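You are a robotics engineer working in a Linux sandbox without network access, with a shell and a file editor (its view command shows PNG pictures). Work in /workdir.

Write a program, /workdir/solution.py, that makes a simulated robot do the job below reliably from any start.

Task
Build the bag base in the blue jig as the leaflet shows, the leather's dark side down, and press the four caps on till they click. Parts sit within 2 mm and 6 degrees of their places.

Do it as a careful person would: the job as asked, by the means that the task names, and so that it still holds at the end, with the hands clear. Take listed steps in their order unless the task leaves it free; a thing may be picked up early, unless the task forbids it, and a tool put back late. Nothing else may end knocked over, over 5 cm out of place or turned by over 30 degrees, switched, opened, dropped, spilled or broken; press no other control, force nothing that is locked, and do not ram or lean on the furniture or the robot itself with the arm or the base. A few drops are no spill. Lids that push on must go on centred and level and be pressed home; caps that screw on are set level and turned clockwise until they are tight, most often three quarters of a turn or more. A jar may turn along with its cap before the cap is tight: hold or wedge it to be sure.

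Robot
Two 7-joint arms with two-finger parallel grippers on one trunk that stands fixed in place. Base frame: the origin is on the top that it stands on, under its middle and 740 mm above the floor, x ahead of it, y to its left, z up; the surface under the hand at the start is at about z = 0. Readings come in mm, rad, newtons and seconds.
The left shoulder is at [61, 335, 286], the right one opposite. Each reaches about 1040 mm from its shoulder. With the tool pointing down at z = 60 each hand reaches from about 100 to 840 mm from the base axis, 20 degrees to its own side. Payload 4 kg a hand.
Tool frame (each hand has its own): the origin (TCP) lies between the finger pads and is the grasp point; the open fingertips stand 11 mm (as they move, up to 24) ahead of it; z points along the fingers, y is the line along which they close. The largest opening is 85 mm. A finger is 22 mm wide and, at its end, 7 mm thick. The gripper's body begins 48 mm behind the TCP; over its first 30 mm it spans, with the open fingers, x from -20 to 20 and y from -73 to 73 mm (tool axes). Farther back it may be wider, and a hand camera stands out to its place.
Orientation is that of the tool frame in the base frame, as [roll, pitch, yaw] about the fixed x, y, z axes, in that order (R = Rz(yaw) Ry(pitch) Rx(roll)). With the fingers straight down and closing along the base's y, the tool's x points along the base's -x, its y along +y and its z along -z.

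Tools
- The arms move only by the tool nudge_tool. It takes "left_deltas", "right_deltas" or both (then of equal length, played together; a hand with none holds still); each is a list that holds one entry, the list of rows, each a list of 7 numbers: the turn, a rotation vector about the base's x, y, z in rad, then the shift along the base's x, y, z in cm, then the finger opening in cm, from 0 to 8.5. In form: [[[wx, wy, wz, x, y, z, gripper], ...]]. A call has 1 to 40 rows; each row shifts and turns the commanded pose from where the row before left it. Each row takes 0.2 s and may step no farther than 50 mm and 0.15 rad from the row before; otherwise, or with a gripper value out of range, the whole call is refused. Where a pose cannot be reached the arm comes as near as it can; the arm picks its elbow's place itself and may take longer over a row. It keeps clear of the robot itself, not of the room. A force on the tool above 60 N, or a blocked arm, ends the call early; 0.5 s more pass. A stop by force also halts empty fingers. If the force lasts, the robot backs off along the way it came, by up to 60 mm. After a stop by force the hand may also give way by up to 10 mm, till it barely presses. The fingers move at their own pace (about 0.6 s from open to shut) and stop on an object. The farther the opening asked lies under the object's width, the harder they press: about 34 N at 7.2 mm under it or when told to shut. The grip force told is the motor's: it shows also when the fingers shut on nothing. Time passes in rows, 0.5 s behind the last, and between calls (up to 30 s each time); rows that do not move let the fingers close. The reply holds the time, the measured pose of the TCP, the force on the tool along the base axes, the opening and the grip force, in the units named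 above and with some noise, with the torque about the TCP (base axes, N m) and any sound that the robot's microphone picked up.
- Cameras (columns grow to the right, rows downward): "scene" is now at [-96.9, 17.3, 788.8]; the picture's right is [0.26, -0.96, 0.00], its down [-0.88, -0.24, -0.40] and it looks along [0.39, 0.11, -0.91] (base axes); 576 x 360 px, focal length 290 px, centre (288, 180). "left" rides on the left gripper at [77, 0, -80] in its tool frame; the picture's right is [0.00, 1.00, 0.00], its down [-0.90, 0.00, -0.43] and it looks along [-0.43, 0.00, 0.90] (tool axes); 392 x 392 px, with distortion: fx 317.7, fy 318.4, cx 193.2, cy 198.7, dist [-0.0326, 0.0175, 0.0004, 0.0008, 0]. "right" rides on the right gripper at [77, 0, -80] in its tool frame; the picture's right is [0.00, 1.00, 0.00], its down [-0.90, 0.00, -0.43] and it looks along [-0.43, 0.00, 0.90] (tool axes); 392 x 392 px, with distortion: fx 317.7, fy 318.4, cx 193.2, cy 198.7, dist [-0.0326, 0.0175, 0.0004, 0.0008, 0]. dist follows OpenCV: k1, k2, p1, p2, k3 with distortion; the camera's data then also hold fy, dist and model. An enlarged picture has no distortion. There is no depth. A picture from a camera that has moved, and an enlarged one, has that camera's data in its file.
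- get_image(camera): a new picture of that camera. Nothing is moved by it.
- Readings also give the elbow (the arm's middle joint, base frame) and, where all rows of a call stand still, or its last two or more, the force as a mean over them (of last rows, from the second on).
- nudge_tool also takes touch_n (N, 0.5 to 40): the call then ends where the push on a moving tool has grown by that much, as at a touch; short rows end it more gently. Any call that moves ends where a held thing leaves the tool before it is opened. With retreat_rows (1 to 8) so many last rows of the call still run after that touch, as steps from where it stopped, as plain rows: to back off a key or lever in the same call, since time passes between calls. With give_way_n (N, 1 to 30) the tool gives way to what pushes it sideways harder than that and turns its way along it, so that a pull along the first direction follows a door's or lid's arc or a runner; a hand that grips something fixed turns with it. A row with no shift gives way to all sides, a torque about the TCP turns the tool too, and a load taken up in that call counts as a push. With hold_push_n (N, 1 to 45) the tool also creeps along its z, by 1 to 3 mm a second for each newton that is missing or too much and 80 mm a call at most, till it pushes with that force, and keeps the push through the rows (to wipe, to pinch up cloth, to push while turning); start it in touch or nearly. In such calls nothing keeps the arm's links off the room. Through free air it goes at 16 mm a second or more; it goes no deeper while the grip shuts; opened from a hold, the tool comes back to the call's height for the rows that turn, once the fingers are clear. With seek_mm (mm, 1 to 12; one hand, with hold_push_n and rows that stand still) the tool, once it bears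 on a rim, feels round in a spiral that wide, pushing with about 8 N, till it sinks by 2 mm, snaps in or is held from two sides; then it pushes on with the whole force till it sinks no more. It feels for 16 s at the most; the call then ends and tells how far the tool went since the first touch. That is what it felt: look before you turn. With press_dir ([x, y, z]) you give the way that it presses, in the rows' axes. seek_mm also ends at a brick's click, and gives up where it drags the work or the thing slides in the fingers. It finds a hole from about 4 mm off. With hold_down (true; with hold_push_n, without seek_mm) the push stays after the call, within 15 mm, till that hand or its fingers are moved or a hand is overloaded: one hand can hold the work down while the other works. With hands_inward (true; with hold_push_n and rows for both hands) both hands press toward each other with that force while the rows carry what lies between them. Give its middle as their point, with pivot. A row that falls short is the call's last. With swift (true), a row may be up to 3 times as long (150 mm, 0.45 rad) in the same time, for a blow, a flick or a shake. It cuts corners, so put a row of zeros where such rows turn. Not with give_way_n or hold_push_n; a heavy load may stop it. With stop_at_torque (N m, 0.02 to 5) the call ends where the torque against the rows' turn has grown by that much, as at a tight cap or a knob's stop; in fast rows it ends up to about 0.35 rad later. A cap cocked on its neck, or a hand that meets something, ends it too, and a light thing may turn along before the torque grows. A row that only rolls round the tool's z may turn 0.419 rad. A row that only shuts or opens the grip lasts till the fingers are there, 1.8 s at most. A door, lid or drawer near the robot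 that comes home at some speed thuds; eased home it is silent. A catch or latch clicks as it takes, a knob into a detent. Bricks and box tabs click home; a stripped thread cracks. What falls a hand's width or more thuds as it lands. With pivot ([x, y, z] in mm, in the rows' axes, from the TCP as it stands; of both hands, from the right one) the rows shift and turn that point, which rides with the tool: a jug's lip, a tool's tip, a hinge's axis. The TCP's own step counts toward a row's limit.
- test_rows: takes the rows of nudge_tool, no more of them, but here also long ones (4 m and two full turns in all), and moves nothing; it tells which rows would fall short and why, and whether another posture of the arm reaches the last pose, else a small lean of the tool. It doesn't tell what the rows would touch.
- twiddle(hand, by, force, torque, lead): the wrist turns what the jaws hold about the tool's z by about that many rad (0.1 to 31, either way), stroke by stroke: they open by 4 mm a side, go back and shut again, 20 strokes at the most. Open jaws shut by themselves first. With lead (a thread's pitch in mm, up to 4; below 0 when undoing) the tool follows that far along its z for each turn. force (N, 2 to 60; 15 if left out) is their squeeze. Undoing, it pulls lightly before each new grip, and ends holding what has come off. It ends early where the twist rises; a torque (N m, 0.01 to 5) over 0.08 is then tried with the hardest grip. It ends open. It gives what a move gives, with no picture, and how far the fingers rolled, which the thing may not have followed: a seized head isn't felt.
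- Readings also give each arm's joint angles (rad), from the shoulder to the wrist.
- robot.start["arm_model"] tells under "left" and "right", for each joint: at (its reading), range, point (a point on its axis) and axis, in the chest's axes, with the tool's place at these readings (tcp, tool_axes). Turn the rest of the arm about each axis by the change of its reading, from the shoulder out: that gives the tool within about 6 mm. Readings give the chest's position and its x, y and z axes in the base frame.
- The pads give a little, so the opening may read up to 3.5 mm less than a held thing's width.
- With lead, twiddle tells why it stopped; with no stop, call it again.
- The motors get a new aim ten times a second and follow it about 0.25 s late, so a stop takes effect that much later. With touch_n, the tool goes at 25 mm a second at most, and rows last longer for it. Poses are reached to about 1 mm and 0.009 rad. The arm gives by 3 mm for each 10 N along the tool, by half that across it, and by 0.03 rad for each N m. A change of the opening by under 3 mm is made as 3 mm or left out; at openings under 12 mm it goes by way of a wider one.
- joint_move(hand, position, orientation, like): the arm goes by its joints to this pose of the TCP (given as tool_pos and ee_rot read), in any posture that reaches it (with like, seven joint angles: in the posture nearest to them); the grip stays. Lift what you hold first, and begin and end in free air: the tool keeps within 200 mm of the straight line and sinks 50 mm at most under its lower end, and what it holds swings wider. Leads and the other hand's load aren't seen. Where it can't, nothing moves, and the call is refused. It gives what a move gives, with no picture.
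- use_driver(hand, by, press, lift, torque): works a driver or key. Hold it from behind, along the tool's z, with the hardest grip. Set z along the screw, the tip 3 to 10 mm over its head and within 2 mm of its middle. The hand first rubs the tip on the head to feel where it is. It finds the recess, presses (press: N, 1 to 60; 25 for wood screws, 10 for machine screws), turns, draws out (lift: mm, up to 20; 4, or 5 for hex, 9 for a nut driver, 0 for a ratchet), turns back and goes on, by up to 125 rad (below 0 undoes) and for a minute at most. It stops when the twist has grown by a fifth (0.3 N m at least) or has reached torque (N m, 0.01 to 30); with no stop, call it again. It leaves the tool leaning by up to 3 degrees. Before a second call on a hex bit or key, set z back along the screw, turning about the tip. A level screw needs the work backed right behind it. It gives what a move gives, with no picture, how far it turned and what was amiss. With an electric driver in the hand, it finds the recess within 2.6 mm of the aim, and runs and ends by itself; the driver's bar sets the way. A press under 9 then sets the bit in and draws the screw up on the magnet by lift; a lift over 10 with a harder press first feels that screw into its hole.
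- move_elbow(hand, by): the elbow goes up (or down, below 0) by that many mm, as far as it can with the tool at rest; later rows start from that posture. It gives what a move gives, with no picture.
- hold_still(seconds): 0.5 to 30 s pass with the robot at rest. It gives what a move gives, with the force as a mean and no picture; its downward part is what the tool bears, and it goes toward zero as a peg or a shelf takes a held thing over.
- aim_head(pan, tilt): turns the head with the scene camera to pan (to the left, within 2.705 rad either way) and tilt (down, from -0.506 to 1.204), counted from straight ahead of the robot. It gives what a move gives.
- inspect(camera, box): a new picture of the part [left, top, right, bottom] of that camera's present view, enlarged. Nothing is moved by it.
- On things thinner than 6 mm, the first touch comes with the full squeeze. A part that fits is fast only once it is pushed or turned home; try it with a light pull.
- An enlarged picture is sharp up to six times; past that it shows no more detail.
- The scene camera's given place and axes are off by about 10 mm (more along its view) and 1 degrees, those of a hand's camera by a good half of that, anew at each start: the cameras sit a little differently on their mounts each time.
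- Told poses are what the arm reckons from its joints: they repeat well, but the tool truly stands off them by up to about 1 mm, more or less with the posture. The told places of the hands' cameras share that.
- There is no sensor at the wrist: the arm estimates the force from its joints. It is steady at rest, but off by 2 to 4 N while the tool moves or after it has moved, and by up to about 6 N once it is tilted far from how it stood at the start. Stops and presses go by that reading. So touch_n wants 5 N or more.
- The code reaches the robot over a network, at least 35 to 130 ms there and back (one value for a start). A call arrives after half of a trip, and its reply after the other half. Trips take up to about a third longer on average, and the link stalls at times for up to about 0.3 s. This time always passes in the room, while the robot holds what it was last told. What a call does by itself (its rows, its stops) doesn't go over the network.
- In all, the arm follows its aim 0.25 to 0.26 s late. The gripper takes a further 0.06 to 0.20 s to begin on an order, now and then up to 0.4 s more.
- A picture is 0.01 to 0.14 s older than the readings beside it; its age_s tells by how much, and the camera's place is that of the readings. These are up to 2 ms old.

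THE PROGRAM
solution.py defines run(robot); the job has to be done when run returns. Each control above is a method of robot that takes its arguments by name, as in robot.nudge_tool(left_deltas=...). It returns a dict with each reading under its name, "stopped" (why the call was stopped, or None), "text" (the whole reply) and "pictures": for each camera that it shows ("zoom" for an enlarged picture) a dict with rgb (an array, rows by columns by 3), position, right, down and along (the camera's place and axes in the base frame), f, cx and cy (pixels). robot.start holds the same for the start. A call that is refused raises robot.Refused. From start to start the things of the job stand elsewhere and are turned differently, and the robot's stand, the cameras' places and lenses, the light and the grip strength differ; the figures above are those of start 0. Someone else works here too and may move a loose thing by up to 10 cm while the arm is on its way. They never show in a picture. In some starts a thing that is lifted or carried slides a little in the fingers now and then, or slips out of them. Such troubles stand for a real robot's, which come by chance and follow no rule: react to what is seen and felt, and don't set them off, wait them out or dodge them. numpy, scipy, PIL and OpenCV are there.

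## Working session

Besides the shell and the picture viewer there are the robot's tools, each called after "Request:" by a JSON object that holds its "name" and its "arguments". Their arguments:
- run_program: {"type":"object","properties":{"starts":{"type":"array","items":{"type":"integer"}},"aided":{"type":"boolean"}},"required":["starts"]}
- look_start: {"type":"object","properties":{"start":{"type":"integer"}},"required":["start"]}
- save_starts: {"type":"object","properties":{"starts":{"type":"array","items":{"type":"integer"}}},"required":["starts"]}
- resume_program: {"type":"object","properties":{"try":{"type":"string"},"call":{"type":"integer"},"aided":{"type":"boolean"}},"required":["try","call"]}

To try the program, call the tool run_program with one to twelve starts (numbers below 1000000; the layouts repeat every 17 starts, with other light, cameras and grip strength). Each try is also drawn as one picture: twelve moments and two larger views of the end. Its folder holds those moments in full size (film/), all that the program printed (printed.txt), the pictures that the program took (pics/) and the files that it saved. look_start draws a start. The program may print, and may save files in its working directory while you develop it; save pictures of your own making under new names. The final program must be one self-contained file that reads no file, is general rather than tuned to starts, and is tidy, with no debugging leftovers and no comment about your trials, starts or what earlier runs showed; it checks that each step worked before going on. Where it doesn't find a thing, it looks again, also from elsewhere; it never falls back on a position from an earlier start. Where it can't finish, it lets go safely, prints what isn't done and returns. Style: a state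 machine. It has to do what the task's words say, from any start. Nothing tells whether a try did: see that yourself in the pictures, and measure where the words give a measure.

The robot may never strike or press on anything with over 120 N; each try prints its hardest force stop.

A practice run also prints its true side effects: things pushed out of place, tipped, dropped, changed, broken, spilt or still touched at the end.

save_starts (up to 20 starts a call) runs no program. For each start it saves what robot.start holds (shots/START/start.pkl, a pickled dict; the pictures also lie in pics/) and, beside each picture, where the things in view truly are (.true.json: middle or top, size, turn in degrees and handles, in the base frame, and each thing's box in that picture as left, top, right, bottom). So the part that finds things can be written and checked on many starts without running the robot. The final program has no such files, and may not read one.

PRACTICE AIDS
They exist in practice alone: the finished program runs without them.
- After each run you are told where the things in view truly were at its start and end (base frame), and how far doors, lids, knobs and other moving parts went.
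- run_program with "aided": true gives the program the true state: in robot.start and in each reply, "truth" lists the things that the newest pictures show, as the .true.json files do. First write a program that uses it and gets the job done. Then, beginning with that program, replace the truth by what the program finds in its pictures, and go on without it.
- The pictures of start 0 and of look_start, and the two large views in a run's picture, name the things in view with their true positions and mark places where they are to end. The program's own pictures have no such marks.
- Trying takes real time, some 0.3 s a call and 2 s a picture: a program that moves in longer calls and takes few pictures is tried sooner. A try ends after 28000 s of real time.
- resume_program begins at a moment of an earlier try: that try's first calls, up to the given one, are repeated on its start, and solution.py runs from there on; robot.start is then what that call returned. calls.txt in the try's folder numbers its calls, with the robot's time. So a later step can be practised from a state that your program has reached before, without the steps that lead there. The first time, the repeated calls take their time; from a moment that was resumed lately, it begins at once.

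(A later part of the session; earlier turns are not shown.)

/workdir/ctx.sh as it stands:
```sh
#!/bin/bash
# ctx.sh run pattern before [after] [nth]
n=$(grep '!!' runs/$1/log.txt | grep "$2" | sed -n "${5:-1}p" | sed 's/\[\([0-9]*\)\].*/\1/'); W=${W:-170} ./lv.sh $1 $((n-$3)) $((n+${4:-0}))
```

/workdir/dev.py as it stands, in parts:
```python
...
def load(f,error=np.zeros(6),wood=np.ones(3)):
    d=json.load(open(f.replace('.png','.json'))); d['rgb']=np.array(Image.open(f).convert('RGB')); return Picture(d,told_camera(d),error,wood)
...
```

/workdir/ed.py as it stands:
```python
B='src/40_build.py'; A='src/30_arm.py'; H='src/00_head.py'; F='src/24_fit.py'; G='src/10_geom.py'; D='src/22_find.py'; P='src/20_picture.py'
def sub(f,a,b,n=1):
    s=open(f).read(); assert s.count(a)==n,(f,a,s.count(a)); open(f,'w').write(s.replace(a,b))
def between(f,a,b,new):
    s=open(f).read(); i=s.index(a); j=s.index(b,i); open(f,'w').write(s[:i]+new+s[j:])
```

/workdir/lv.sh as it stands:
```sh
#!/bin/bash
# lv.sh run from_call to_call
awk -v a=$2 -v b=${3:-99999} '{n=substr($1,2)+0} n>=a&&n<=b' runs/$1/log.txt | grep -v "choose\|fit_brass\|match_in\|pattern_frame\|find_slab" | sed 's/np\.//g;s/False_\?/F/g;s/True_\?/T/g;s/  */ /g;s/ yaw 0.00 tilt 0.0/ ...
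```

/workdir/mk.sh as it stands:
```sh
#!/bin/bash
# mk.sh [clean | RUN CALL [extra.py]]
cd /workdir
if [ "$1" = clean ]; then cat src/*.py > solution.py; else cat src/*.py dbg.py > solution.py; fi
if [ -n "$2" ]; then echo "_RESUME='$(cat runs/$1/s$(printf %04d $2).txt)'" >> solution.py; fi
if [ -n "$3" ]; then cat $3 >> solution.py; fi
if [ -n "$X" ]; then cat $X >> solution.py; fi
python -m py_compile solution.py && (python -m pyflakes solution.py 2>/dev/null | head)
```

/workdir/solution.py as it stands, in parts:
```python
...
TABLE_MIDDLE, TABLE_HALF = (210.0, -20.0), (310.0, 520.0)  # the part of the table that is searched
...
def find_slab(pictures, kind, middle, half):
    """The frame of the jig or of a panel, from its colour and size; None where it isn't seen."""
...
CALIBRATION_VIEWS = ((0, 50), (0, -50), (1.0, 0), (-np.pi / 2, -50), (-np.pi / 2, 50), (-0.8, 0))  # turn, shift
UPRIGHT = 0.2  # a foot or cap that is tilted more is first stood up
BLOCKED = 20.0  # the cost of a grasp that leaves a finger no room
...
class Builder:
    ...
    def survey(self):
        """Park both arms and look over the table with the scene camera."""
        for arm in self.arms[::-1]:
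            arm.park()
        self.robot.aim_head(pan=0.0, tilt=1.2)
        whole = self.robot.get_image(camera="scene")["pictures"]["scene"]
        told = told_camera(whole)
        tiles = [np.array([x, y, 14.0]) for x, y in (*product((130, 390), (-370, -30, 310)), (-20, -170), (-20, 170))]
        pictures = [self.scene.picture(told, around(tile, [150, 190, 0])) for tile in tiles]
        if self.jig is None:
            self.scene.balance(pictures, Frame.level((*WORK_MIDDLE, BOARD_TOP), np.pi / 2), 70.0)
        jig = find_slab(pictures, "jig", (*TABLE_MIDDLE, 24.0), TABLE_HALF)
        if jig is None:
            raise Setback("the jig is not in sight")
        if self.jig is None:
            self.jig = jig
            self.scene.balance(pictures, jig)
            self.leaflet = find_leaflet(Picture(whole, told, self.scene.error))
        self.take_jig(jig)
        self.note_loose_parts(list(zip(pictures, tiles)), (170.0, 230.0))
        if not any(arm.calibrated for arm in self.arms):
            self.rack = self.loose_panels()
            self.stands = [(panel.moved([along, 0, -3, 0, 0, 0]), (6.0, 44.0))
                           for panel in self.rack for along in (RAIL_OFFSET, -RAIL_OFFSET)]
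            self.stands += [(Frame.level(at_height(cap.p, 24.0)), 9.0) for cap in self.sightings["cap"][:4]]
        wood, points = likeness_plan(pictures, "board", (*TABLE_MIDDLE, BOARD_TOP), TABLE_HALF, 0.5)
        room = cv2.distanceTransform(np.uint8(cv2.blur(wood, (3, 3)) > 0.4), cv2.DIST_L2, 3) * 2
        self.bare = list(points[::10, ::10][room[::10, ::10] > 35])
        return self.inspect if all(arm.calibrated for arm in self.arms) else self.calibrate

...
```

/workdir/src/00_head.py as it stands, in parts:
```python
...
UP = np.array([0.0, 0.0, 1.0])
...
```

Request:
{"name": "run_program", "arguments": {"starts": [103,104,105,106,107,108,109,110,111,112,113,114], "aided": true}}

```text
start 103: the program ran to its end; ended at 772 s after 616 calls; force stops 0; side effects: none; picture: runs/049_start103/film.png
truly, at the start (base frame, mm): brown leather panel middle [348.0, 223.0, 23.0], turned -90.0 degrees; grey stiffener panel middle [172.0, 223.0, 23.0], turned -90.0 degrees; red lining panel middle [260.0, 223.0, 23.0], turned -90.0 degrees; bag base leaflet middle [526.0, 239.0, 133.0], turned -93.0 degrees; thread spool middle [650.0, -487.0, 32.0], turned -90.0 degrees; thread spool middle [640.0, -567.0, 32.0], turned -90.0 degrees; thread spool middle [635.0, -407.0, 32.0], turned -90.0 degrees; bag base board middle [260.0, -47.0, 11.0], turned -90.0 degrees; blue base jig middle [220.0, -47.0, 19.0], turned -90.0 degrees
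truly, at the end (base frame, mm): brown leather panel middle [220.0, -46.0, 34.0], turned -90.0 degrees; grey stiffener panel middle [219.0, -46.0, 37.0], turned -90.0 degrees; red lining panel middle [220.0, -46.0, 40.0], turned -90.0 degrees; silver rivet cap middle [235.0, 28.0, 47.0], turned -90.0 degrees; silver rivet cap middle [204.0, 28.0, 47.0], turned -90.0 degrees; silver rivet cap middle [205.0, -122.0, 47.0], turned -65.0 degrees; silver rivet cap middle [235.0, -122.0, 47.0], turned 180.0 degrees; bag base leaflet middle [526.0, 239.0, 133.0], turned -93.0 degrees
The lining did not go in.
The bag base is built, and its four caps are pressed home.

start 104: the program ran to its end; ended at 812 s after 683 calls; force stops 0; side effects: none; picture: runs/049_start104/film.png
truly, at the start (base frame, mm): brown leather panel middle [348.0, 273.0, 23.0], turned -90.0 degrees; grey stiffener panel middle [172.0, 273.0, 23.0], turned -90.0 degrees; red lining panel middle [260.0, 273.0, 23.0], turned -90.0 degrees; brass bag foot middle [165.0, -238.0, 21.0], turned 81.0 degrees; brass bag foot middle [136.0, -153.0, 21.0], turned 109.0 degrees; brass bag foot middle [236.0, -306.0, 21.0], turned 89.0 degrees; silver rivet cap middle [290.0, -337.0, 19.0], turned -90.0 degrees; thread spool middle [650.0, -437.0, 32.0], turned -90.0 degrees; thread spool middle [640.0, -517.0, 32.0], turned -90.0 degrees; bag base board middle [260.0, 3.0, 11.0], turned -90.0 degrees; thread spool middle [635.0, -357.0, 32.0], turned -90.0 degrees; blue base jig middle [220.0, 3.0, 19.0], turned -90.0 degrees; bag base leaflet middle [572.0, 265.0, 133.0], turned -91.0 degrees
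truly, at the end (base frame, mm): brown leather panel middle [220.0, 2.0, 34.0], turned -90.0 degrees; grey stiffener panel middle [220.0, 2.0, 37.0], turned -90.0 degrees; red lining panel middle [220.0, 2.0, 40.0], turned -90.0 degrees; silver rivet cap middle [205.0, -73.0, 48.0], turned -90.0 degrees; silver rivet cap middle [236.0, 78.0, 48.0], turned -67.0 degrees; silver rivet cap middle [205.0, 78.0, 47.0], turned -66.0 degrees; silver rivet cap middle [235.0, -73.0, 47.0], turned -23.0 degrees; bag base leaflet middle [572.0, 265.0, 133.0], turned -91.0 degrees
Setback: the left arm was stopped: stopped in row 4 (left hand): the held thing left the tool; the commanded pose is now the measured one
Setback: the left arm was stopped: stopped in row 14 (left hand): the held thing left the tool; the commanded pose is now the measured one
Setback: the left arm was stopped: stopped in row 4 (left hand): the held thing left the tool; the commanded pose is now the measured one
The bag base is built, and its four caps are pressed home.

start 105: the program ran to its end; ended at 679 s after 585 calls; force stops 0; side effects: none; picture: runs/049_start105/film.png
truly, at the start (base frame, mm): brown leather panel middle [348.0, 323.0, 23.0], turned -90.0 degrees; grey stiffener panel middle [172.0, 323.0, 23.0], turned -90.0 degrees; red lining panel middle [260.0, 323.0, 23.0], turned -90.0 degrees; brass bag foot middle [410.0, -148.0, 7.0], turned 84.0 degrees; thread spool middle [635.0, -307.0, 32.0], turned -90.0 degrees; bag base leaflet middle [553.0, 330.0, 133.0], turned -94.0 degrees; thread spool middle [650.0, -387.0, 32.0], turned -90.0 degrees; bag base board middle [260.0, 53.0, 11.0], turned -90.0 degrees; thread spool middle [640.0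, -467.0, 32.0], turned -90.0 degrees; blue base jig middle [220.0, 53.0, 19.0], turned -90.0 degrees
truly, at the end (base frame, mm): brown leather panel middle [220.0, 53.0, 34.0], turned -90.0 degrees; grey stiffener panel middle [219.0, 53.0, 37.0], turned -90.0 degrees; red lining panel middle [220.0, 53.0, 40.0], turned -90.0 degrees; silver rivet cap middle [235.0, 128.0, 47.0], turned -90.0 degrees; silver rivet cap middle [205.0, 128.0, 47.0], turned -90.0 degrees; silver rivet cap middle [235.0, -22.0, 47.0], turned -66.0 degrees; silver rivet cap middle [205.0, -22.0, 48.0], turned -67.0 degrees; bag base leaflet middle [553.0, 330.0, 133.0], turned -94.0 degrees
The bag base is built, and its four caps are pressed home.

start 106: the program ran to its end; ended at 602 s after 532 calls; force stops 0; side effects: none; picture: runs/049_start106/film.png
truly, at the start (base frame, mm): brown leather panel middle [348.0, 323.0, 23.0], turned -90.0 degrees; grey stiffener panel middle [172.0, 323.0, 23.0], turned -90.0 degrees; red lining panel middle [260.0, 323.0, 23.0], turned -90.0 degrees; bag base leaflet middle [501.0, 340.0, 133.0], turned -90.0 degrees; thread spool middle [635.0, -307.0, 32.0], turned -90.0 degrees; bag base board middle [260.0, 53.0, 11.0], turned -90.0 degrees; thread spool middle [650.0, -387.0, 32.0], turned -90.0 degrees; blue base jig middle [220.0, 53.0, 19.0], turned -90.0 degrees; thread spool middle [640.0, -467.0, 32.0], turned -90.0 degrees
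truly, at the end (base frame, mm): brown leather panel middle [220.0, 53.0, 34.0], turned -91.0 degrees; grey stiffener panel middle [220.0, 53.0, 37.0], turned -91.0 degrees; red lining panel middle [220.0, 52.0, 40.0], turned -91.0 degrees; silver rivet cap middle [235.0, 128.0, 47.0], turned -90.0 degrees; silver rivet cap middle [205.0, 128.0, 47.0], turned -90.0 degrees; silver rivet cap middle [205.0, -22.0, 47.0], turned -63.0 degrees; silver rivet cap middle [235.0, -22.0, 47.0], turned -64.0 degrees; bag base leaflet middle [501.0, 340.0, 133.0], turned -90.0 degrees
The bag base is built, and its four caps are pressed home.

start 107: the program ran to its end; ended at 659 s after 568 calls; force stops 0; side effects: none; picture: runs/049_start107/film.png
truly, at the start (base frame, mm): brown leather panel middle [348.0, 223.0, 23.0], turned -90.0 degrees; grey stiffener panel middle [172.0, 223.0, 23.0], turned -90.0 degrees; red lining panel middle [260.0, 223.0, 23.0], turned -90.0 degrees; bag base leaflet middle [530.0, 247.0, 133.0], turned -94.0 degrees; thread spool middle [640.0, -567.0, 32.0], turned -90.0 degrees; thread spool middle [650.0, -487.0, 32.0], turned -90.0 degrees; thread spool middle [635.0, -407.0, 32.0], turned -90.0 degrees; bag base board middle [260.0, -47.0, 11.0], turned -90.0 degrees
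truly, at the end (base frame, mm): brown leather panel middle [220.0, -46.0, 34.0], turned -90.0 degrees; grey stiffener panel middle [220.0, -46.0, 37.0], turned -90.0 degrees; red lining panel middle [220.0, -46.0, 40.0], turned -90.0 degrees; silver rivet cap middle [235.0, 29.0, 47.0], turned -62.0 degrees; silver rivet cap middle [205.0, 29.0, 47.0], turned -61.0 degrees; silver rivet cap middle [205.0, -121.0, 47.0], turned -30.0 degrees; silver rivet cap middle [236.0, -121.0, 47.0], turned -28.0 degrees; bag base leaflet middle [530.0, 247.0, 133.0], turned -94.0 degrees
Setback: the foot could not be measured
The bag base is built, and its four caps are pressed home.

start 108: the program ran to its end; ended at 680 s after 572 calls; force stops 0; side effects: none; picture: runs/049_start108/film.png
truly, at the start (base frame, mm): brown leather panel middle [348.0, 323.0, 23.0], turned -90.0 degrees; grey stiffener panel middle [172.0, 323.0, 23.0], turned -90.0 degrees; red lining panel middle [260.0, 323.0, 23.0], turned -90.0 degrees; brass bag foot middle [383.0, -270.0, 21.0], turned 147.0 degrees; silver rivet cap middle [290.0, -137.0, 19.0], turned -90.0 degrees; thread spool middle [635.0, -307.0, 32.0], turned -90.0 degrees; thread spool middle [650.0, -387.0, 32.0], turned -90.0 degrees; thread spool middle [640.0, -467.0, 32.0], turned -90.0 degrees; bag base board middle [260.0, 53.0, 11.0], turned -90.0 degrees; blue base jig middle [220.0, 53.0, 19.0], turned -90.0 degrees
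truly, at the end (base frame, mm): brown leather panel middle [221.0, 52.0, 34.0], turned -90.0 degrees; grey stiffener panel middle [220.0, 52.0, 37.0], turned -90.0 degrees; red lining panel middle [220.0, 52.0, 40.0], turned -90.0 degrees; silver rivet cap middle [236.0, 127.0, 47.0], turned -90.0 degrees; silver rivet cap middle [206.0, 128.0, 47.0], turned -90.0 degrees; silver rivet cap middle [205.0, -22.0, 47.0], turned -65.0 degrees; silver rivet cap middle [235.0, -22.0, 47.0], turned -61.0 degrees; bag base leaflet middle [555.0, 417.0, 133.0], turned -97.0 degrees
Setback: the foot could not be measured
The bag base is built, and its four caps are pressed home.

start 109: the program ran to its end; ended at 840 s after 648 calls; force stops 0; side effects: none; picture: runs/049_start109/film.png
truly, at the start (base frame, mm): brown leather panel middle [348.0, 323.0, 23.0], turned -90.0 degrees; grey stiffener panel middle [172.0, 323.0, 23.0], turned -90.0 degrees; red lining panel middle [260.0, 323.0, 23.0], turned -90.0 degrees; thread spool middle [635.0, -307.0, 32.0], turned -90.0 degrees; thread spool middle [650.0, -387.0, 32.0], turned -90.0 degrees; bag base leaflet middle [548.0, 383.0, 133.0], turned -99.0 degrees; thread spool middle [640.0, -467.0, 32.0], turned -90.0 degrees; bag base board middle [260.0, 53.0, 11.0], turned -90.0 degrees; blue base jig middle [220.0, 53.0, 19.0], turned -90.0 degrees
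truly, at the end (base frame, mm): brown leather panel middle [220.0, 54.0, 34.0], turned -90.0 degrees; grey stiffener panel middle [220.0, 54.0, 37.0], turned -90.0 degrees; red lining panel middle [220.0, 54.0, 40.0], turned -90.0 degrees; silver rivet cap middle [236.0, 129.0, 47.0], turned -90.0 degrees; silver rivet cap middle [204.0, 129.0, 47.0], turned -90.0 degrees; silver rivet cap middle [205.0, -21.0, 47.0], turned -66.0 degrees; silver rivet cap middle [235.0, -21.0, 47.0], turned -62.0 degrees; bag base leaflet middle [548.0, 383.0, 133.0], turned -99.0 degrees
Setback: the left arm was stopped: stopped in row 10 (left hand): the held thing left the tool; the commanded pose is now the measured one
The bag base is built, and its four caps are pressed home.

start 110: the program ran to its end; ended at 638 s after 536 calls; force stops 0; side effects: none; picture: runs/049_start110/film.png
truly, at the start (base frame, mm): brown leather panel middle [348.0, 223.0, 23.0], turned -90.0 degrees; grey stiffener panel middle [172.0, 223.0, 23.0], turned -90.0 degrees; red lining panel middle [260.0, 223.0, 23.0], turned -90.0 degrees; brass bag foot middle [345.0, -199.0, 21.0], turned -140.0 degrees; bag base board middle [260.0, -47.0, 11.0], turned -90.0 degrees; blue base jig middle [220.0, -47.0, 19.0], turned -90.0 degrees; thread spool middle [635.0, -407.0, 32.0], turned -90.0 degrees; thread spool middle [650.0, -487.0, 32.0], turned -90.0 degrees; bag base leaflet middle [503.0, 305.0, 133.0], turned -91.0 degrees; thread spool middle [640.0, -567.0, 32.0], turned -90.0 degrees
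truly, at the end (base frame, mm): brown leather panel middle [219.0, -48.0, 34.0], turned -90.0 degrees; grey stiffener panel middle [219.0, -48.0, 37.0], turned -90.0 degrees; red lining panel middle [219.0, -48.0, 40.0], turned -90.0 degrees; silver rivet cap middle [205.0, 27.0, 48.0], turned -67.0 degrees; silver rivet cap middle [235.0, 27.0, 47.0], turned -62.0 degrees; silver rivet cap middle [205.0, -123.0, 47.0], turned -25.0 degrees; silver rivet cap middle [235.0, -122.0, 47.0], turned -22.0 degrees; bag base leaflet middle [503.0, 305.0, 133.0], turned -91.0 degrees
The bag base is built, and its four caps are pressed home.

start 111: the program ran to its end; ended at 874 s after 708 calls; force stops 0; side effects: none; picture: runs/049_start111/film.png
truly, at the start (base frame, mm): brown leather panel middle [348.0, 223.0, 23.0], turned -90.0 degrees; grey stiffener panel middle [172.0, 223.0, 23.0], turned -90.0 degrees; red lining panel middle [260.0, 223.0, 23.0], turned -90.0 degrees; brass bag foot middle [297.0, -206.0, 21.0], turned -171.0 degrees; thread spool middle [635.0, -407.0, 32.0], turned -90.0 degrees; thread spool middle [650.0, -487.0, 32.0], turned -90.0 degrees; thread spool middle [640.0, -567.0, 32.0], turned -90.0 degrees; bag base board middle [260.0, -47.0, 11.0], turned -90.0 degrees; blue base jig middle [220.0, -47.0, 19.0], turned -90.0 degrees; bag base leaflet middle [552.0, 246.0, 133.0], turned -83.0 degrees
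truly, at the end (base frame, mm): brown leather panel middle [220.0, -47.0, 34.0], turned -90.0 degrees; grey stiffener panel middle [220.0, -47.0, 37.0], turned -90.0 degrees; red lining panel middle [220.0, -47.0, 40.0], turned -90.0 degrees; brass bag foot middle [235.0, 27.0, 35.0], turned -170.0 degrees; silver rivet cap middle [235.0, 27.0, 47.0], turned -64.0 degrees; silver rivet cap middle [206.0, 28.0, 47.0], turned -61.0 degrees; silver rivet cap middle [205.0, -122.0, 47.0], turned -29.0 degrees; silver rivet cap middle [235.0, -122.0, 47.0], turned -28.0 degrees; bag base leaflet middle [552.0, 246.0, 133.0], turned -83.0 degrees
Setback: the fingers missed the foot
Setback: it found no way there; nothing moved
Setback: it found no way there; nothing moved
Setback: it found no way there; nothing moved
Setback: it found no way there; nothing moved
The bag base is built, and its four caps are pressed home.

start 112: the program ran to its end; ended at 649 s after 548 calls; force stops 0; side effects: none; picture: runs/049_start112/film.png
truly, at the start (base frame, mm): brown leather panel middle [348.0, 323.0, 23.0], turned -90.0 degrees; grey stiffener panel middle [172.0, 323.0, 23.0], turned -90.0 degrees; red lining panel middle [260.0, 323.0, 23.0], turned -90.0 degrees; thread spool middle [635.0, -307.0, 32.0], turned -90.0 degrees; thread spool middle [650.0, -387.0, 32.0], turned -90.0 degrees; thread spool middle [640.0, -467.0, 32.0], turned -90.0 degrees; bag base board middle [260.0, 53.0, 11.0], turned -90.0 degrees; bag base leaflet middle [535.0, 404.0, 133.0], turned -93.0 degrees; blue base jig middle [220.0, 53.0, 19.0], turned -90.0 degrees
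truly, at the end (base frame, mm): brown leather panel middle [221.0, 52.0, 34.0], turned -90.0 degrees; grey stiffener panel middle [221.0, 52.0, 37.0], turned -90.0 degrees; red lining panel middle [221.0, 52.0, 40.0], turned -90.0 degrees; silver rivet cap middle [235.0, 128.0, 47.0], turned -90.0 degrees; silver rivet cap middle [205.0, 128.0, 47.0], turned -89.0 degrees; silver rivet cap middle [236.0, -22.0, 47.0], turned -64.0 degrees; silver rivet cap middle [206.0, -23.0, 47.0], turned -62.0 degrees; bag base leaflet middle [535.0, 404.0, 133.0], turned -93.0 degrees
The bag base is built, and its four caps are pressed home.

start 113: the program ran to its end; ended at 571 s after 505 calls; force stops 0; side effects: none; picture: runs/049_start113/film.png
truly, at the start (base frame, mm): brown leather panel middle [348.0, 223.0, 23.0], turned -90.0 degrees; grey stiffener panel middle [172.0, 223.0, 23.0], turned -90.0 degrees; red lining panel middle [260.0, 223.0, 23.0], turned -90.0 degrees; brass bag foot middle [312.0, -133.0, 21.0], turned -40.0 degrees; silver rivet cap middle [290.0, -237.0, 19.0], turned -90.0 degrees; silver rivet cap middle [290.0, -287.0, 19.0], turned -90.0 degrees; silver rivet cap middle [290.0, -337.0, 19.0], turned -90.0 degrees; silver rivet cap middle [290.0, -387.0, 19.0], turned -90.0 degrees; bag base leaflet middle [547.0, 323.0, 133.0], turned -92.0 degrees; blue base jig middle [220.0, -47.0, 19.0], turned -90.0 degrees; bag base board middle [260.0, -47.0, 11.0], turned -90.0 degrees; thread spool middle [635.0, -407.0, 32.0], turned -90.0 degrees
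truly, at the end (base frame, mm): brown leather panel middle [221.0, -46.0, 34.0], turned -90.0 degrees; grey stiffener panel middle [221.0, -46.0, 37.0], turned -90.0 degrees; red lining panel middle [221.0, -46.0, 40.0], turned -90.0 degrees; silver rivet cap middle [236.0, 28.0, 47.0], turned -90.0 degrees; silver rivet cap middle [205.0, 28.0, 47.0], turned -90.0 degrees; silver rivet cap middle [205.0, -122.0, 47.0], turned -153.0 degrees; silver rivet cap middle [236.0, -122.0, 47.0], turned -180.0 degrees; bag base leaflet middle [547.0, 323.0, 133.0], turned -92.0 degrees
The bag base is built, and its four caps are pressed home.

start 114: the program ran to its end; ended at 681 s after 571 calls; force stops 0; side effects: none; picture: runs/049_start114/film.png
truly, at the start (base frame, mm): brown leather panel middle [348.0, 273.0, 23.0], turned -90.0 degrees; grey stiffener panel middle [172.0, 273.0, 23.0], turned -90.0 degrees; red lining panel middle [260.0, 273.0, 23.0], turned -90.0 degrees; brass bag foot middle [297.0, -381.0, 21.0], turned -4.0 degrees; silver rivet cap middle [290.0, -187.0, 19.0], turned -90.0 degrees; silver rivet cap middle [290.0, -237.0, 19.0], turned -90.0 degrees; silver rivet cap middle [290.0, -287.0, 19.0], turned -90.0 degrees; silver rivet cap middle [290.0, -337.0, 19.0], turned -90.0 degrees; bag base board middle [260.0, 3.0, 11.0], turned -90.0 degrees; bag base leaflet middle [576.0, 358.0, 133.0], turned -89.0 degrees; blue base jig middle [220.0, 3.0, 19.0], turned -90.0 degrees; thread spool middle [635.0, -357.0, 32.0], turned -90.0 degrees
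truly, at the end (base frame, mm): brown leather panel middle [219.0, 3.0, 34.0], turned -91.0 degrees; grey stiffener panel middle [219.0, 3.0, 37.0], turned -90.0 degrees; red lining panel middle [220.0, 3.0, 40.0], turned -90.0 degrees; silver rivet cap middle [205.0, 78.0, 47.0], turned -90.0 degrees; silver rivet cap middle [205.0, -72.0, 47.0], turned -64.0 degrees; silver rivet cap middle [235.0, 77.0, 47.0], turned -61.0 degrees; silver rivet cap middle [234.0, -72.0, 47.0], turned -29.0 degrees; bag base leaflet middle [576.0, 358.0, 133.0], turned -89.0 degrees
The bag base is built, and its four caps are pressed home.
```

```bash
cd /workdir; grep -n '!!' runs/049_start111/log.txt | cut -c1-200; W=200 ./ctx.sh 049_start111 "fingers missed" 14 40 | cut -c1-220
```

```text
179:[249] !! Setback the fingers missed the foot
271:[393] !! Refused it found no way there; nothing moved
309:[403] !! Refused it found no way there; nothing moved
335:[413] !! Refused it found no way there; nothing moved
361:[423] !! Refused it found no way there; nothing moved
[238] measure_foot -> F([ 114.67 -189.77 6.13] yaw 179.22 tilt 83.0)
[238] == grasp left 309.1 3 0 0 
[247] settle 4 [ 96.57 -189.52 40.09 0.19 0.4 0. ] [ 0.39 -0.11 -0.12 2.27 -2. 0.59]
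[248] feel [ 96.92 -189.96 7.76] F [ 95.76 -189.33 6.18 0.19 0.4 0. ] [-0.1, 0.6, 2.3] 14.4
[249] grip (0.0,) 0.0 30.4
[249] !! Setback the fingers missed the foot
[249] == recover left 329.3 3 0 0 
[251] grip (10.0,) 10.0 0.1
[252] == survey left 333.8 3 0 0 
[263] truth foot(83,-136,8 y44 t90)
[271] {'leather': [[354.0, 222.0]], 'stiffener': [[178.0, 222.0]], 'lining': [[266.0, 222.0]], 'foot': [[88.0, -139.0]], 'cap': [[288.0, -289.0], [288.0, -238.0], [289.0, -339.0], [289.0, -388.0], [89
[271] == inspect left 348.4 3 0 0 
[278] locate -> (F([206.37 27.98 32. ]), 0.90)
[278] locate -> (F([235.62 27.94 32. ]), 0.88)
[278] locate -> (F([ 206.28 -121.69 32. ]), 0.92)
[278] == seek left 365.1 3 0 0 
[278] == seek_small left 365.1 3 0 0 
[285] measure_foot -> F([ 85.97 -137.73 7.57] yaw -46.70 tilt 92.9)
[285] == grasp left 372.5 3 0 0 
```

```bash
cd /workdir && grep -E '==|!!' runs/049_start104/log.txt | cut -c1-150 | sed -n 22,75p
```

```text
[207] == inspect left 249.5 2 0 0 
[211] == seek left 252.8 2 0 0 
[211] == seek_small left 252.8 2 0 0 
[220] == grasp left 266.1 2 0 0 
[227] == fit_foot left 275.2 2 0 0 F([0.87 0.   3.9 ] yaw 180.00 tilt 168.4)
[229] !! Setback the left arm was stopped: stopped in row 14 (left hand): the held thing left the tool; the commanded pose is now the measured one
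[229] == recover left 278.5 2 0 0 F([0.87 0.   3.9 ] yaw 180.00 tilt 168.4)
[232] == survey left 281.7 2 0 0 
[250] == inspect left 293.5 2 0 0 
[255] == seek left 307.8 2 0 0 
[255] == seek_small left 307.8 2 0 0 
[264] == grasp left 318.4 2 0 0 
[270] == fit_foot left 326.7 2 0 0 F([ 0.55 -0.    3.4 ] yaw 180.00 tilt 179.8)
[284] == inspect left 343.3 3 0 0 
[288] == seek left 346.8 3 0 0 
[288] == seek_small left 346.8 3 0 0 
[296] == grasp left 355.0 3 0 0 
[303] == fit_foot left 364.2 3 0 0 F([0.04 0.   2.8 ] yaw 180.00 tilt 179.8)
[317] == inspect left 380.4 4 0 0 
[321] == seek left 384.1 4 0 0 
[321] == sight_pins left 384.1 4 0 0 
[330] == seek_panel left 392.6 4 0 0 
[336] == grasp left 399.0 4 0 0 
[344] == fit_panel left 408.4 4 0 0 F([ -0.12  -0.   -10.01] yaw 180.00 tilt 179.9)
[346] !! Setback the left arm was stopped: stopped in row 4 (left hand): the held thing left the tool; the commanded pose is now the measured one
[346] == recover left 409.7 4 0 0 F([ -0.12  -0.   -10.01] yaw 180.00 tilt 179.9)
[349] == survey left 413.1 4 0 0 
[365] == inspect left 421.8 4 0 0 
[370] == seek left 436.0 4 0 0 
[370] == sight_pins left 436.0 4 0 0 
[380] == seek_panel left 446.9 4 0 0 
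[386] == grasp left 452.9 4 0 0 
[392] == fit_panel left 460.3 4 0 0 F([-0.29  0.   -9.99] yaw 180.00 tilt 179.9)
[403] == inspect left 474.3 4 0 0 
[407] == seek left 479.2 4 1 0 
[407] == sight_pins left 479.2 4 1 0 
[428] == seek_panel right 504.2 4 1 0 
[450] == grasp right 531.4 4 1 0 
[459] == fit_panel right 546.6 4 1 0 F([73.35  0.    5.71] yaw 180.00 tilt 168.6)
[473] == inspect right 564.9 4 1 0 
[479] == seek right 572.2 4 2 0 
[479] == sight_pins right 572.2 4 2 0 
[488] == seek_panel right 580.5 4 2 0 
[494] == grasp right 586.9 4 2 0 
[501] == fit_panel right 596.0 4 2 0 F([-0.58  0.   -9.76] yaw 180.00 tilt 179.8)
[517] == inspect right 613.9 4 2 0 
[521] == seek right 618.8 4 3 0 
[521] == seek_small right 618.8 4 3 0 
[531] == grasp right 628.6 4 3 0 
[539] == fit_cap right 643.1 4 3 0 F([ 1.45  0.   -5.84] yaw 180.00 tilt 169.2)
[558] == inspect right 666.6 4 3 1 
[562] == seek right 670.1 4 3 1 
[562] == seek_small right 670.1 4 3 1 
[571] == grasp right 678.8 4 3 1 
```

```bash
cd /workdir && sed -n 236,385p runs/049_start111/log.txt | grep -vE 'find_slab|truth|locate|fit ->' | cut -c1-190; grep -n -E "^ *(39[0-4]|40[0-4]|42[0-9]|43[0-9]) " runs/049_start111/calls.txt | cut -c1-150 | head -40; awk '$1==392||$1==391||$1==432||$1==433||$1==434' runs/049_start111/elbow.txt
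```

```text
[341] == seek left 449.7 4 0 0 
[341] == sight_pins left 449.7 4 0 0 
[342]    choose 1 left [354.   222.    19.75   1.56   0.     0.  ]
[343]    choose 1 left [ 220.09 -123.    102.      1.57    0.      0.  ]
[350]     pattern_frame -> F([220.76 -47.13  32.  ] yaw 89.91 tilt 0.0)
[350] == seek_panel left 458.1 4 0 0 
[351]    choose 1 left [354.   222.    13.25   1.56   0.     0.  ]
[356]     measure_panel leather -> F([348.06 223.3   25.23] yaw 90.11 tilt 0.1)
[356] == grasp left 463.6 4 0 0 
[357]    choose 1 left [348.06 223.3   14.48   1.57   0.     0.  ]
[362]    settle 4 [348.06 223.3   29.25   1.57   0.     0.  ] [-0.33  0.28  0.15  1.81  5.   -1.59]
[363]    feel [346.6  222.19  14.48] False [348.44 223.3   14.4    1.57   0.    -0.  ] [-0.8, -1.5, 2.7] 68.4
[364]    grip (50.0,) 56.0 40.7
[365] == fit_panel left 474.4 4 0 0 F([  0.03   0.   -10.63] yaw 180.00 tilt 179.7)
[366]    choose 1 left [220.76 -47.16  56.37   1.57   0.01  -0.  ]
[371]     best_supported -> (F([222.46 -45.39  67.38] yaw 89.62 tilt 0.2), 0.82)
[378]    settle 7 [220.72 -46.94  43.22   1.57   0.     0.  ] [-0.01 -0.23 -0.62 -3.09  0.26 -0.45]
[379]    feel [218.71 -48.35  19.19] True [220.71 -46.62  25.7    1.57   0.    -0.  ] [1.4, -0.5, 3.0] 56.0
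[379]    insert [220.76 -47.13  47.  ] 14.52 [  0.22  -0.04 -10.78] part [220.74 -46.79  36.48]
[381]    grip (68.0,) 67.6 0.0
[382] == inspect left 494.3 4 0 0 
[383]    choose 1 left [228.2  -48.63  99.17  -0.     0.     0.  ]
[386]     fit xyzvw -> (F([220.89 -47.14  36.77] yaw 89.74 tilt 0.0), 0.85)
[386] == seek left 499.3 4 1 0 
[386] == sight_pins left 499.3 4 1 0 
[393] !! Refused it found no way there; nothing moved
[393] Traceback (most recent call last):
  File "solution.py", line 1927, in g
    try: r=f(self,*a)
           ~^^^^^^^^^
  File "solution.py", line 1565, in sight_pins
    self.panel_view(kind, self.sightings[kind][0])
    ~~~~~~~~~~~~~~~^^^^^^^^^^^^^^^^^^^^^^^^^^^^^^^
  File "solution.py", line 1561, in panel_view
    return self.choose(options)[0]
           ~~~~~~~~~~~^^^^^^^^^
  File "solution.py", line 1872, in g
    n=_N[0]; r=f(self,*a,**k); _P('  ',name,*after(self,a,r,_N[0]-n)); return r
               ~^^^^^^^^^^^^^
  File "solution.py", line 1156, in choose
    self.use(arm)
    ~~~~~~~~^^^^^
  File "solution.py", line 1138, in use
    other.park()
    ~~~~~~~~~~^^
  File "solution.py", line 967, in park
    self.reply = self.robot.joint_move(hand=self.name, position=(tcp.p + UP * self.table).tolist(), like=like,
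                 ~~~~~~~~~~~~~~~~~~~~~^^^^^^^^^^^^^^^^^^^^^^^^^^^^^^^^^^^^^^^^^^^^^^^^^^^^^^^^^^^^^^^^^^^^^^^^
                                       orientation=Rotation.from_matrix(tcp.R).as_euler("xyz").tolist())
                                       ^^^^^^^^^^^^^^^^^^^^^^^^^^^^^^^^^^^^^^^^^^^^^^^^^^^^^^^^^^^^^^^^^
  File "solution.py", line 1942, in g
    _N[0]+=1; r=_N[1]=getattr(s._r,n)(**k)
                      ~~~~~~~~~~~~~~~^^^^^
           ~~~~~~~~~~~~^^
Refused: it found no way there; nothing moved

[393] == recover left 509.4 4 1 0 
[395]    grip (85.0,) 85.2 0.0
[395] == survey left 511.7 4 1 0 
[403] !! Refused it found no way there; nothing moved
[403] Traceback (most recent call last):
  File "solution.py", line 1927, in g
    try: r=f(self,*a)
           ~^^^^^^^^^
  File "solution.py", line 1351, in survey
    arm.park()
    ~~~~~~~~^^
  File "solution.py", line 967, in park
    self.reply = self.robot.joint_move(hand=self.name, position=(tcp.p + UP * self.table).tolist(), like=like,
                 ~~~~~~~~~~~~~~~~~~~~~^^^^^^^^^^^^^^^^^^^^^^^^^^^^^^^^^^^^^^^^^^^^^^^^^^^^^^^^^^^^^^^^^^^^^^^^
                                       orientation=Rotation.from_matrix(tcp.R).as_euler("xyz").tolist())
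                                       ^^^^^^^^^^^^^^^^^^^^^^^^^^^^^^^^^^^^^^^^^^^^^^^^^^^^^^^^^^^^^^^^^
  File "solution.py", line 1942, in g
    _N[0]+=1; r=_N[1]=getattr(s._r,n)(**k)
                      ~~~~~~~~~~~~~~~^^^^^
           ~~~~~~~~~~~~^^
Refused: it found no way there; nothing moved

[403] == recover left 520.1 4 1 0 
[405]    grip (85.0,) 85.2 0.1
[405] == survey left 522.3 4 1 0 
[413] !! Refused it found no way there; nothing moved
[413] Traceback (most recent call last):
  File "solution.py", line 1927, in g
    try: r=f(self,*a)
           ~^^^^^^^^^
  File "solution.py", line 1351, in survey
    arm.park()
    ~~~~~~~~^^
  File "solution.py", line 967, in park
    self.reply = self.robot.joint_move(hand=self.name, position=(tcp.p + UP * self.table).tolist(), like=like,
                 ~~~~~~~~~~~~~~~~~~~~~^^^^^^^^^^^^^^^^^^^^^^^^^^^^^^^^^^^^^^^^^^^^^^^^^^^^^^^^^^^^^^^^^^^^^^^^
                                       orientation=Rotation.from_matrix(tcp.R).as_euler("xyz").tolist())
                                       ^^^^^^^^^^^^^^^^^^^^^^^^^^^^^^^^^^^^^^^^^^^^^^^^^^^^^^^^^^^^^^^^^
  File "solution.py", line 1942, in g
    _N[0]+=1; r=_N[1]=getattr(s._r,n)(**k)
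                      ~~~~~~~~~~~~~~~^^^^^
           ~~~~~~~~~~~~^^
Refused: it found no way there; nothing moved

[413] == recover left 530.3 4 1 0 
[415]    grip (85.0,) 85.2 0.1
[415] == survey left 532.6 4 1 0 
[423] !! Refused it found no way there; nothing moved
[423] Traceback (most recent call last):
  File "solution.py", line 1927, in g
    try: r=f(self,*a)
           ~^^^^^^^^^
  File "solution.py", line 1351, in survey
    arm.park()
    ~~~~~~~~^^
  File "solution.py", line 967, in park
    self.reply = self.robot.joint_move(hand=self.name, position=(tcp.p + UP * self.table).tolist(), like=like,
                 ~~~~~~~~~~~~~~~~~~~~~^^^^^^^^^^^^^^^^^^^^^^^^^^^^^^^^^^^^^^^^^^^^^^^^^^^^^^^^^^^^^^^^^^^^^^^^
                                       orientation=Rotation.from_matrix(tcp.R).as_euler("xyz").tolist())
                                       ^^^^^^^^^^^^^^^^^^^^^^^^^^^^^^^^^^^^^^^^^^^^^^^^^^^^^^^^^^^^^^^^^
  File "solution.py", line 1942, in g
    _N[0]+=1; r=_N[1]=getattr(s._r,n)(**k)
                      ~~~~~~~~~~~~~~~^^^^^
           ~~~~~~~~~~~~^^
Refused: it found no way there; nothing moved

[423] == recover left 541.1 4 1 0 
[425]    grip (85.0,) 85.2 0.1
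390:390 506.3 s nudge_tool
391:391 507.5 s nudge_tool
392:392 509.4 s nudge_tool
393:393 510.5 s hold_still
394:394 511.7 s nudge_tool
400:400 518.5 s nudge_tool
401:401 520.1 s nudge_tool
402:402 521.2 s hold_still
403:403 522.3 s nudge_tool
404:404 522.5 s test_rows
420:420 542.2 s hold_still
421:421 543.3 s nudge_tool
422:422 543.4 s test_rows
423:423 545.0 s nudge_tool
424:424 546.4 s nudge_tool
425:425 547.9 s nudge_tool
426:426 549.2 s nudge_tool
427:427 550.5 s nudge_tool
428:428 552.0 s nudge_tool
429:429 566.7 s joint_move
430:430 567.8 s aim_head
431:431 567.8 s get_image
432:432 567.9 s inspect
433:433 568.0 s inspect
434:434 568.0 s inspect
435:435 568.1 s inspect
436:436 568.1 s inspect
437:437 568.2 s inspect
438:438 568.3 s inspect
439:439 568.4 s inspect
391 59.9 283.2 704.2 121.0 -352.0 702.0 365.4 353.6 385.2 420.2 -419.6 454.6 1.901 0.094 2.145 1.651 3.061 -1.545 -1.319 -0.267 0.155 -0.028 1.215 0.009 1.775 1.81
392 175.0 252.0 682.9 121.0 -352.0 702.0 402.2 452.4 453.8 420.1 -419.7 454.6 0.681 0.319 1.513 1.272 2.812 -1.838 -0.829 -0.267 0.154 -0.028 1.216 0.007 1.775 1.812
432 177.0 243.0 681.1 121.0 -352.0 702.0 400.0 449.1 453.8 420.2 -419.6 454.6 0.719 0.337 1.578 1.285 2.793 -1.843 -0.808 -0.267 0.154 -0.028 1.216 0.007 1.775 1.812
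433 106.0 351.9 703.8 121.0 -352.0 702.0 400.1 450.0 454.5 420.2 -419.7 454.5 -0.346 0.12 -0.003 1.257 0.0 1.759 1.909 -0.267 0.155 -0.028 1.215 0.007 1.775 1.812
434 106.0 351.9 703.8 121.0 -352.0 702.0 400.1 450.1 454.5 420.2 -419.7 454.5 -0.347 0.12 -0.003 1.257 0.0 1.759 1.909 -0.267 0.155 -0.028 1.215 0.007 1.775 1.812
```

```bash
cd /workdir && sed -n 150,180p runs/049_start111/log.txt | cut -c1-190; cat > e25.py <<'EOF'
from ed import *
between(A,'''        self.reply = self.robot.joint_move(''','''        self.aim = home''','''        goal = dict(hand=self.name, position=(tcp.p + UP * self.table).tolist(),
                    orientation=Rotation.from_matrix(tcp.R).as_euler("xyz").tolist())
        try:
            self.reply = self.robot.joint_move(**goal, like=like)
        except self.robot.Refused:  # no way to that posture from this one
            self.reply = self.robot.joint_move(**goal)
''')
EOF
python e25.py; python - <<'EOF'
import pickle
s=pickle.load(open('/workdir/shots/0/start.pkl','rb')); print(s['arm_model']['left']['range'])
EOF
```

```text
[206]    choose 1 left [303.94 -92.28  21.     3.14   0.     0.  ]
[209]    settle 2 [303.94 -92.28  43.     3.14   0.     0.  ] [-0.04  0.07 -0.9   3.    4.    0.59]
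[210]    feel [304.67 -92.85  20.2 ] False [303.1  -92.51  20.7    3.14   0.     0.  ] [1.4, 0.4, 2.3] 14.0
[211]    grip (0.0,) 4.0 38.0
[212] == fit_foot left 271.7 2 0 0 F([ 0.13 -0.    2.8 ] yaw 180.00 tilt 179.8)
[213]    choose 1 left [ 205.69 -121.69   33.      0.      0.      0.  ]
[216]     locate_circle -> (F([ 205.81 -121.8    28.  ] yaw 0.00 tilt 0.0), 0.92)
[221]    settle 4 [ 205.95 -121.8    45.8     0.      0.      0.  ] [ 0.03  0.14  0.3  -2.8   5.    1.59]
[222]    feel [ 207.75 -122.31   28.18] True [ 205.78 -121.96   34.6    -0.      0.01    0.  ] [-0.5, 0.0, 2.3] 4.0
[222]    insert [ 205.81 -121.8    28.  ] 5.20 [ 0.13 -0.    2.8 ] part [ 205.63 -121.96   31.8 ]
[224]    grip (14.0,) 14.0 0.1
[225] == inspect left 290.2 3 0 0 
[226]    choose 1 left [228.05 -48.16  99.17   0.     0.     0.  ]
[229]       truth foot(205,-122,35 y11 t0)
[229]     find_slab jig -> F([220.6  -46.68  24.  ] yaw 90.07 tilt 0.0)
[229]     locate -> (F([206.36  27.57  32.  ] yaw 0.00 tilt 0.0), 0.90)
[229]     locate -> (F([235.64  27.58  32.  ] yaw 0.00 tilt 0.0), 0.88)
[229]     locate -> (F([ 206.35 -122.     32.  ] yaw 0.00 tilt 0.0), 0.90)
[229] == seek left 293.5 3 0 0 
[229] == seek_small left 293.5 3 0 0 
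[230]    choose 1 left [ 118.62 -186.14   17.      4.19    0.      0.  ]
[238]     fit_brass -> (F([ 114.67 -189.77    6.13] yaw 179.22 tilt 83.0), 0.92)
[238]     match_in_space -> (F([ 119.93 -189.04    9.  ] yaw 0.00 tilt 0.0), 0.30)
[238]     measure_foot -> F([ 114.67 -189.77    6.13] yaw 179.22 tilt 83.0)
[238] == grasp left 309.1 3 0 0 
[239]    choose 1 left [  96.57 -189.52    6.22    0.19    0.4     0.  ]
[247]    settle 4 [  96.57 -189.52   40.09    0.19    0.4     0.  ] [ 0.39 -0.11 -0.12  2.27 -2.    0.59]
[248]    feel [  96.92 -189.96    7.76] False [  95.76 -189.33    6.18    0.19    0.4     0.  ] [-0.1, 0.6, 2.3] 14.4
[249]    grip (0.0,) 0.0 30.4
[249] !! Setback the fingers missed the foot
[249] == recover left 329.3 3 0 0 
[[-3.05433, 3.05433], [-2.19911, 2.19911], [-3.05433, 3.05433], [0.03491, 2.53073], [-3.05433, 3.05433], [-2.04204, 2.04204], [-3.05433, 3.05433]]
```

```bash
cd /workdir && cat > e26.py <<'EOF'
from ed import *
sub(B,'''        self.robot.aim_head(pan=0.0, tilt=1.2)
''','''        self.robot.aim_head(pan=0.0 if self.jig else HEAD_PANS[self.stuck % len(HEAD_PANS)], tilt=1.2)
''')
sub(B,'''        jig = find_slab(pictures, "jig", (*TABLE_MIDDLE, 24.0), TABLE_HALF)
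        if jig is None:
''','''        jig = find_slab(pictures, "jig", (*TABLE_MIDDLE, 24.0), TABLE_HALF) or self.jig  # a hand looks again anyway
        if jig is None:
''')
sub(B,'''UPRIGHT = 0.2''','''HEAD_PANS = (0.0, 0.4, -0.4)  # tried in turn till the jig is found
UPRIGHT = 0.2''')
EOF
python e26.py; awk 'length>120{print FILENAME": "FNR": "$0}' src/*.py; ./mk.sh clean; wc solution.py; grep -n -iE "start [0-9]|trial|debug|open\(|truth|pickle" solution.py; cp solution.py sol_v1.py
```

```text
 1849 10822 91435 solution.py
```

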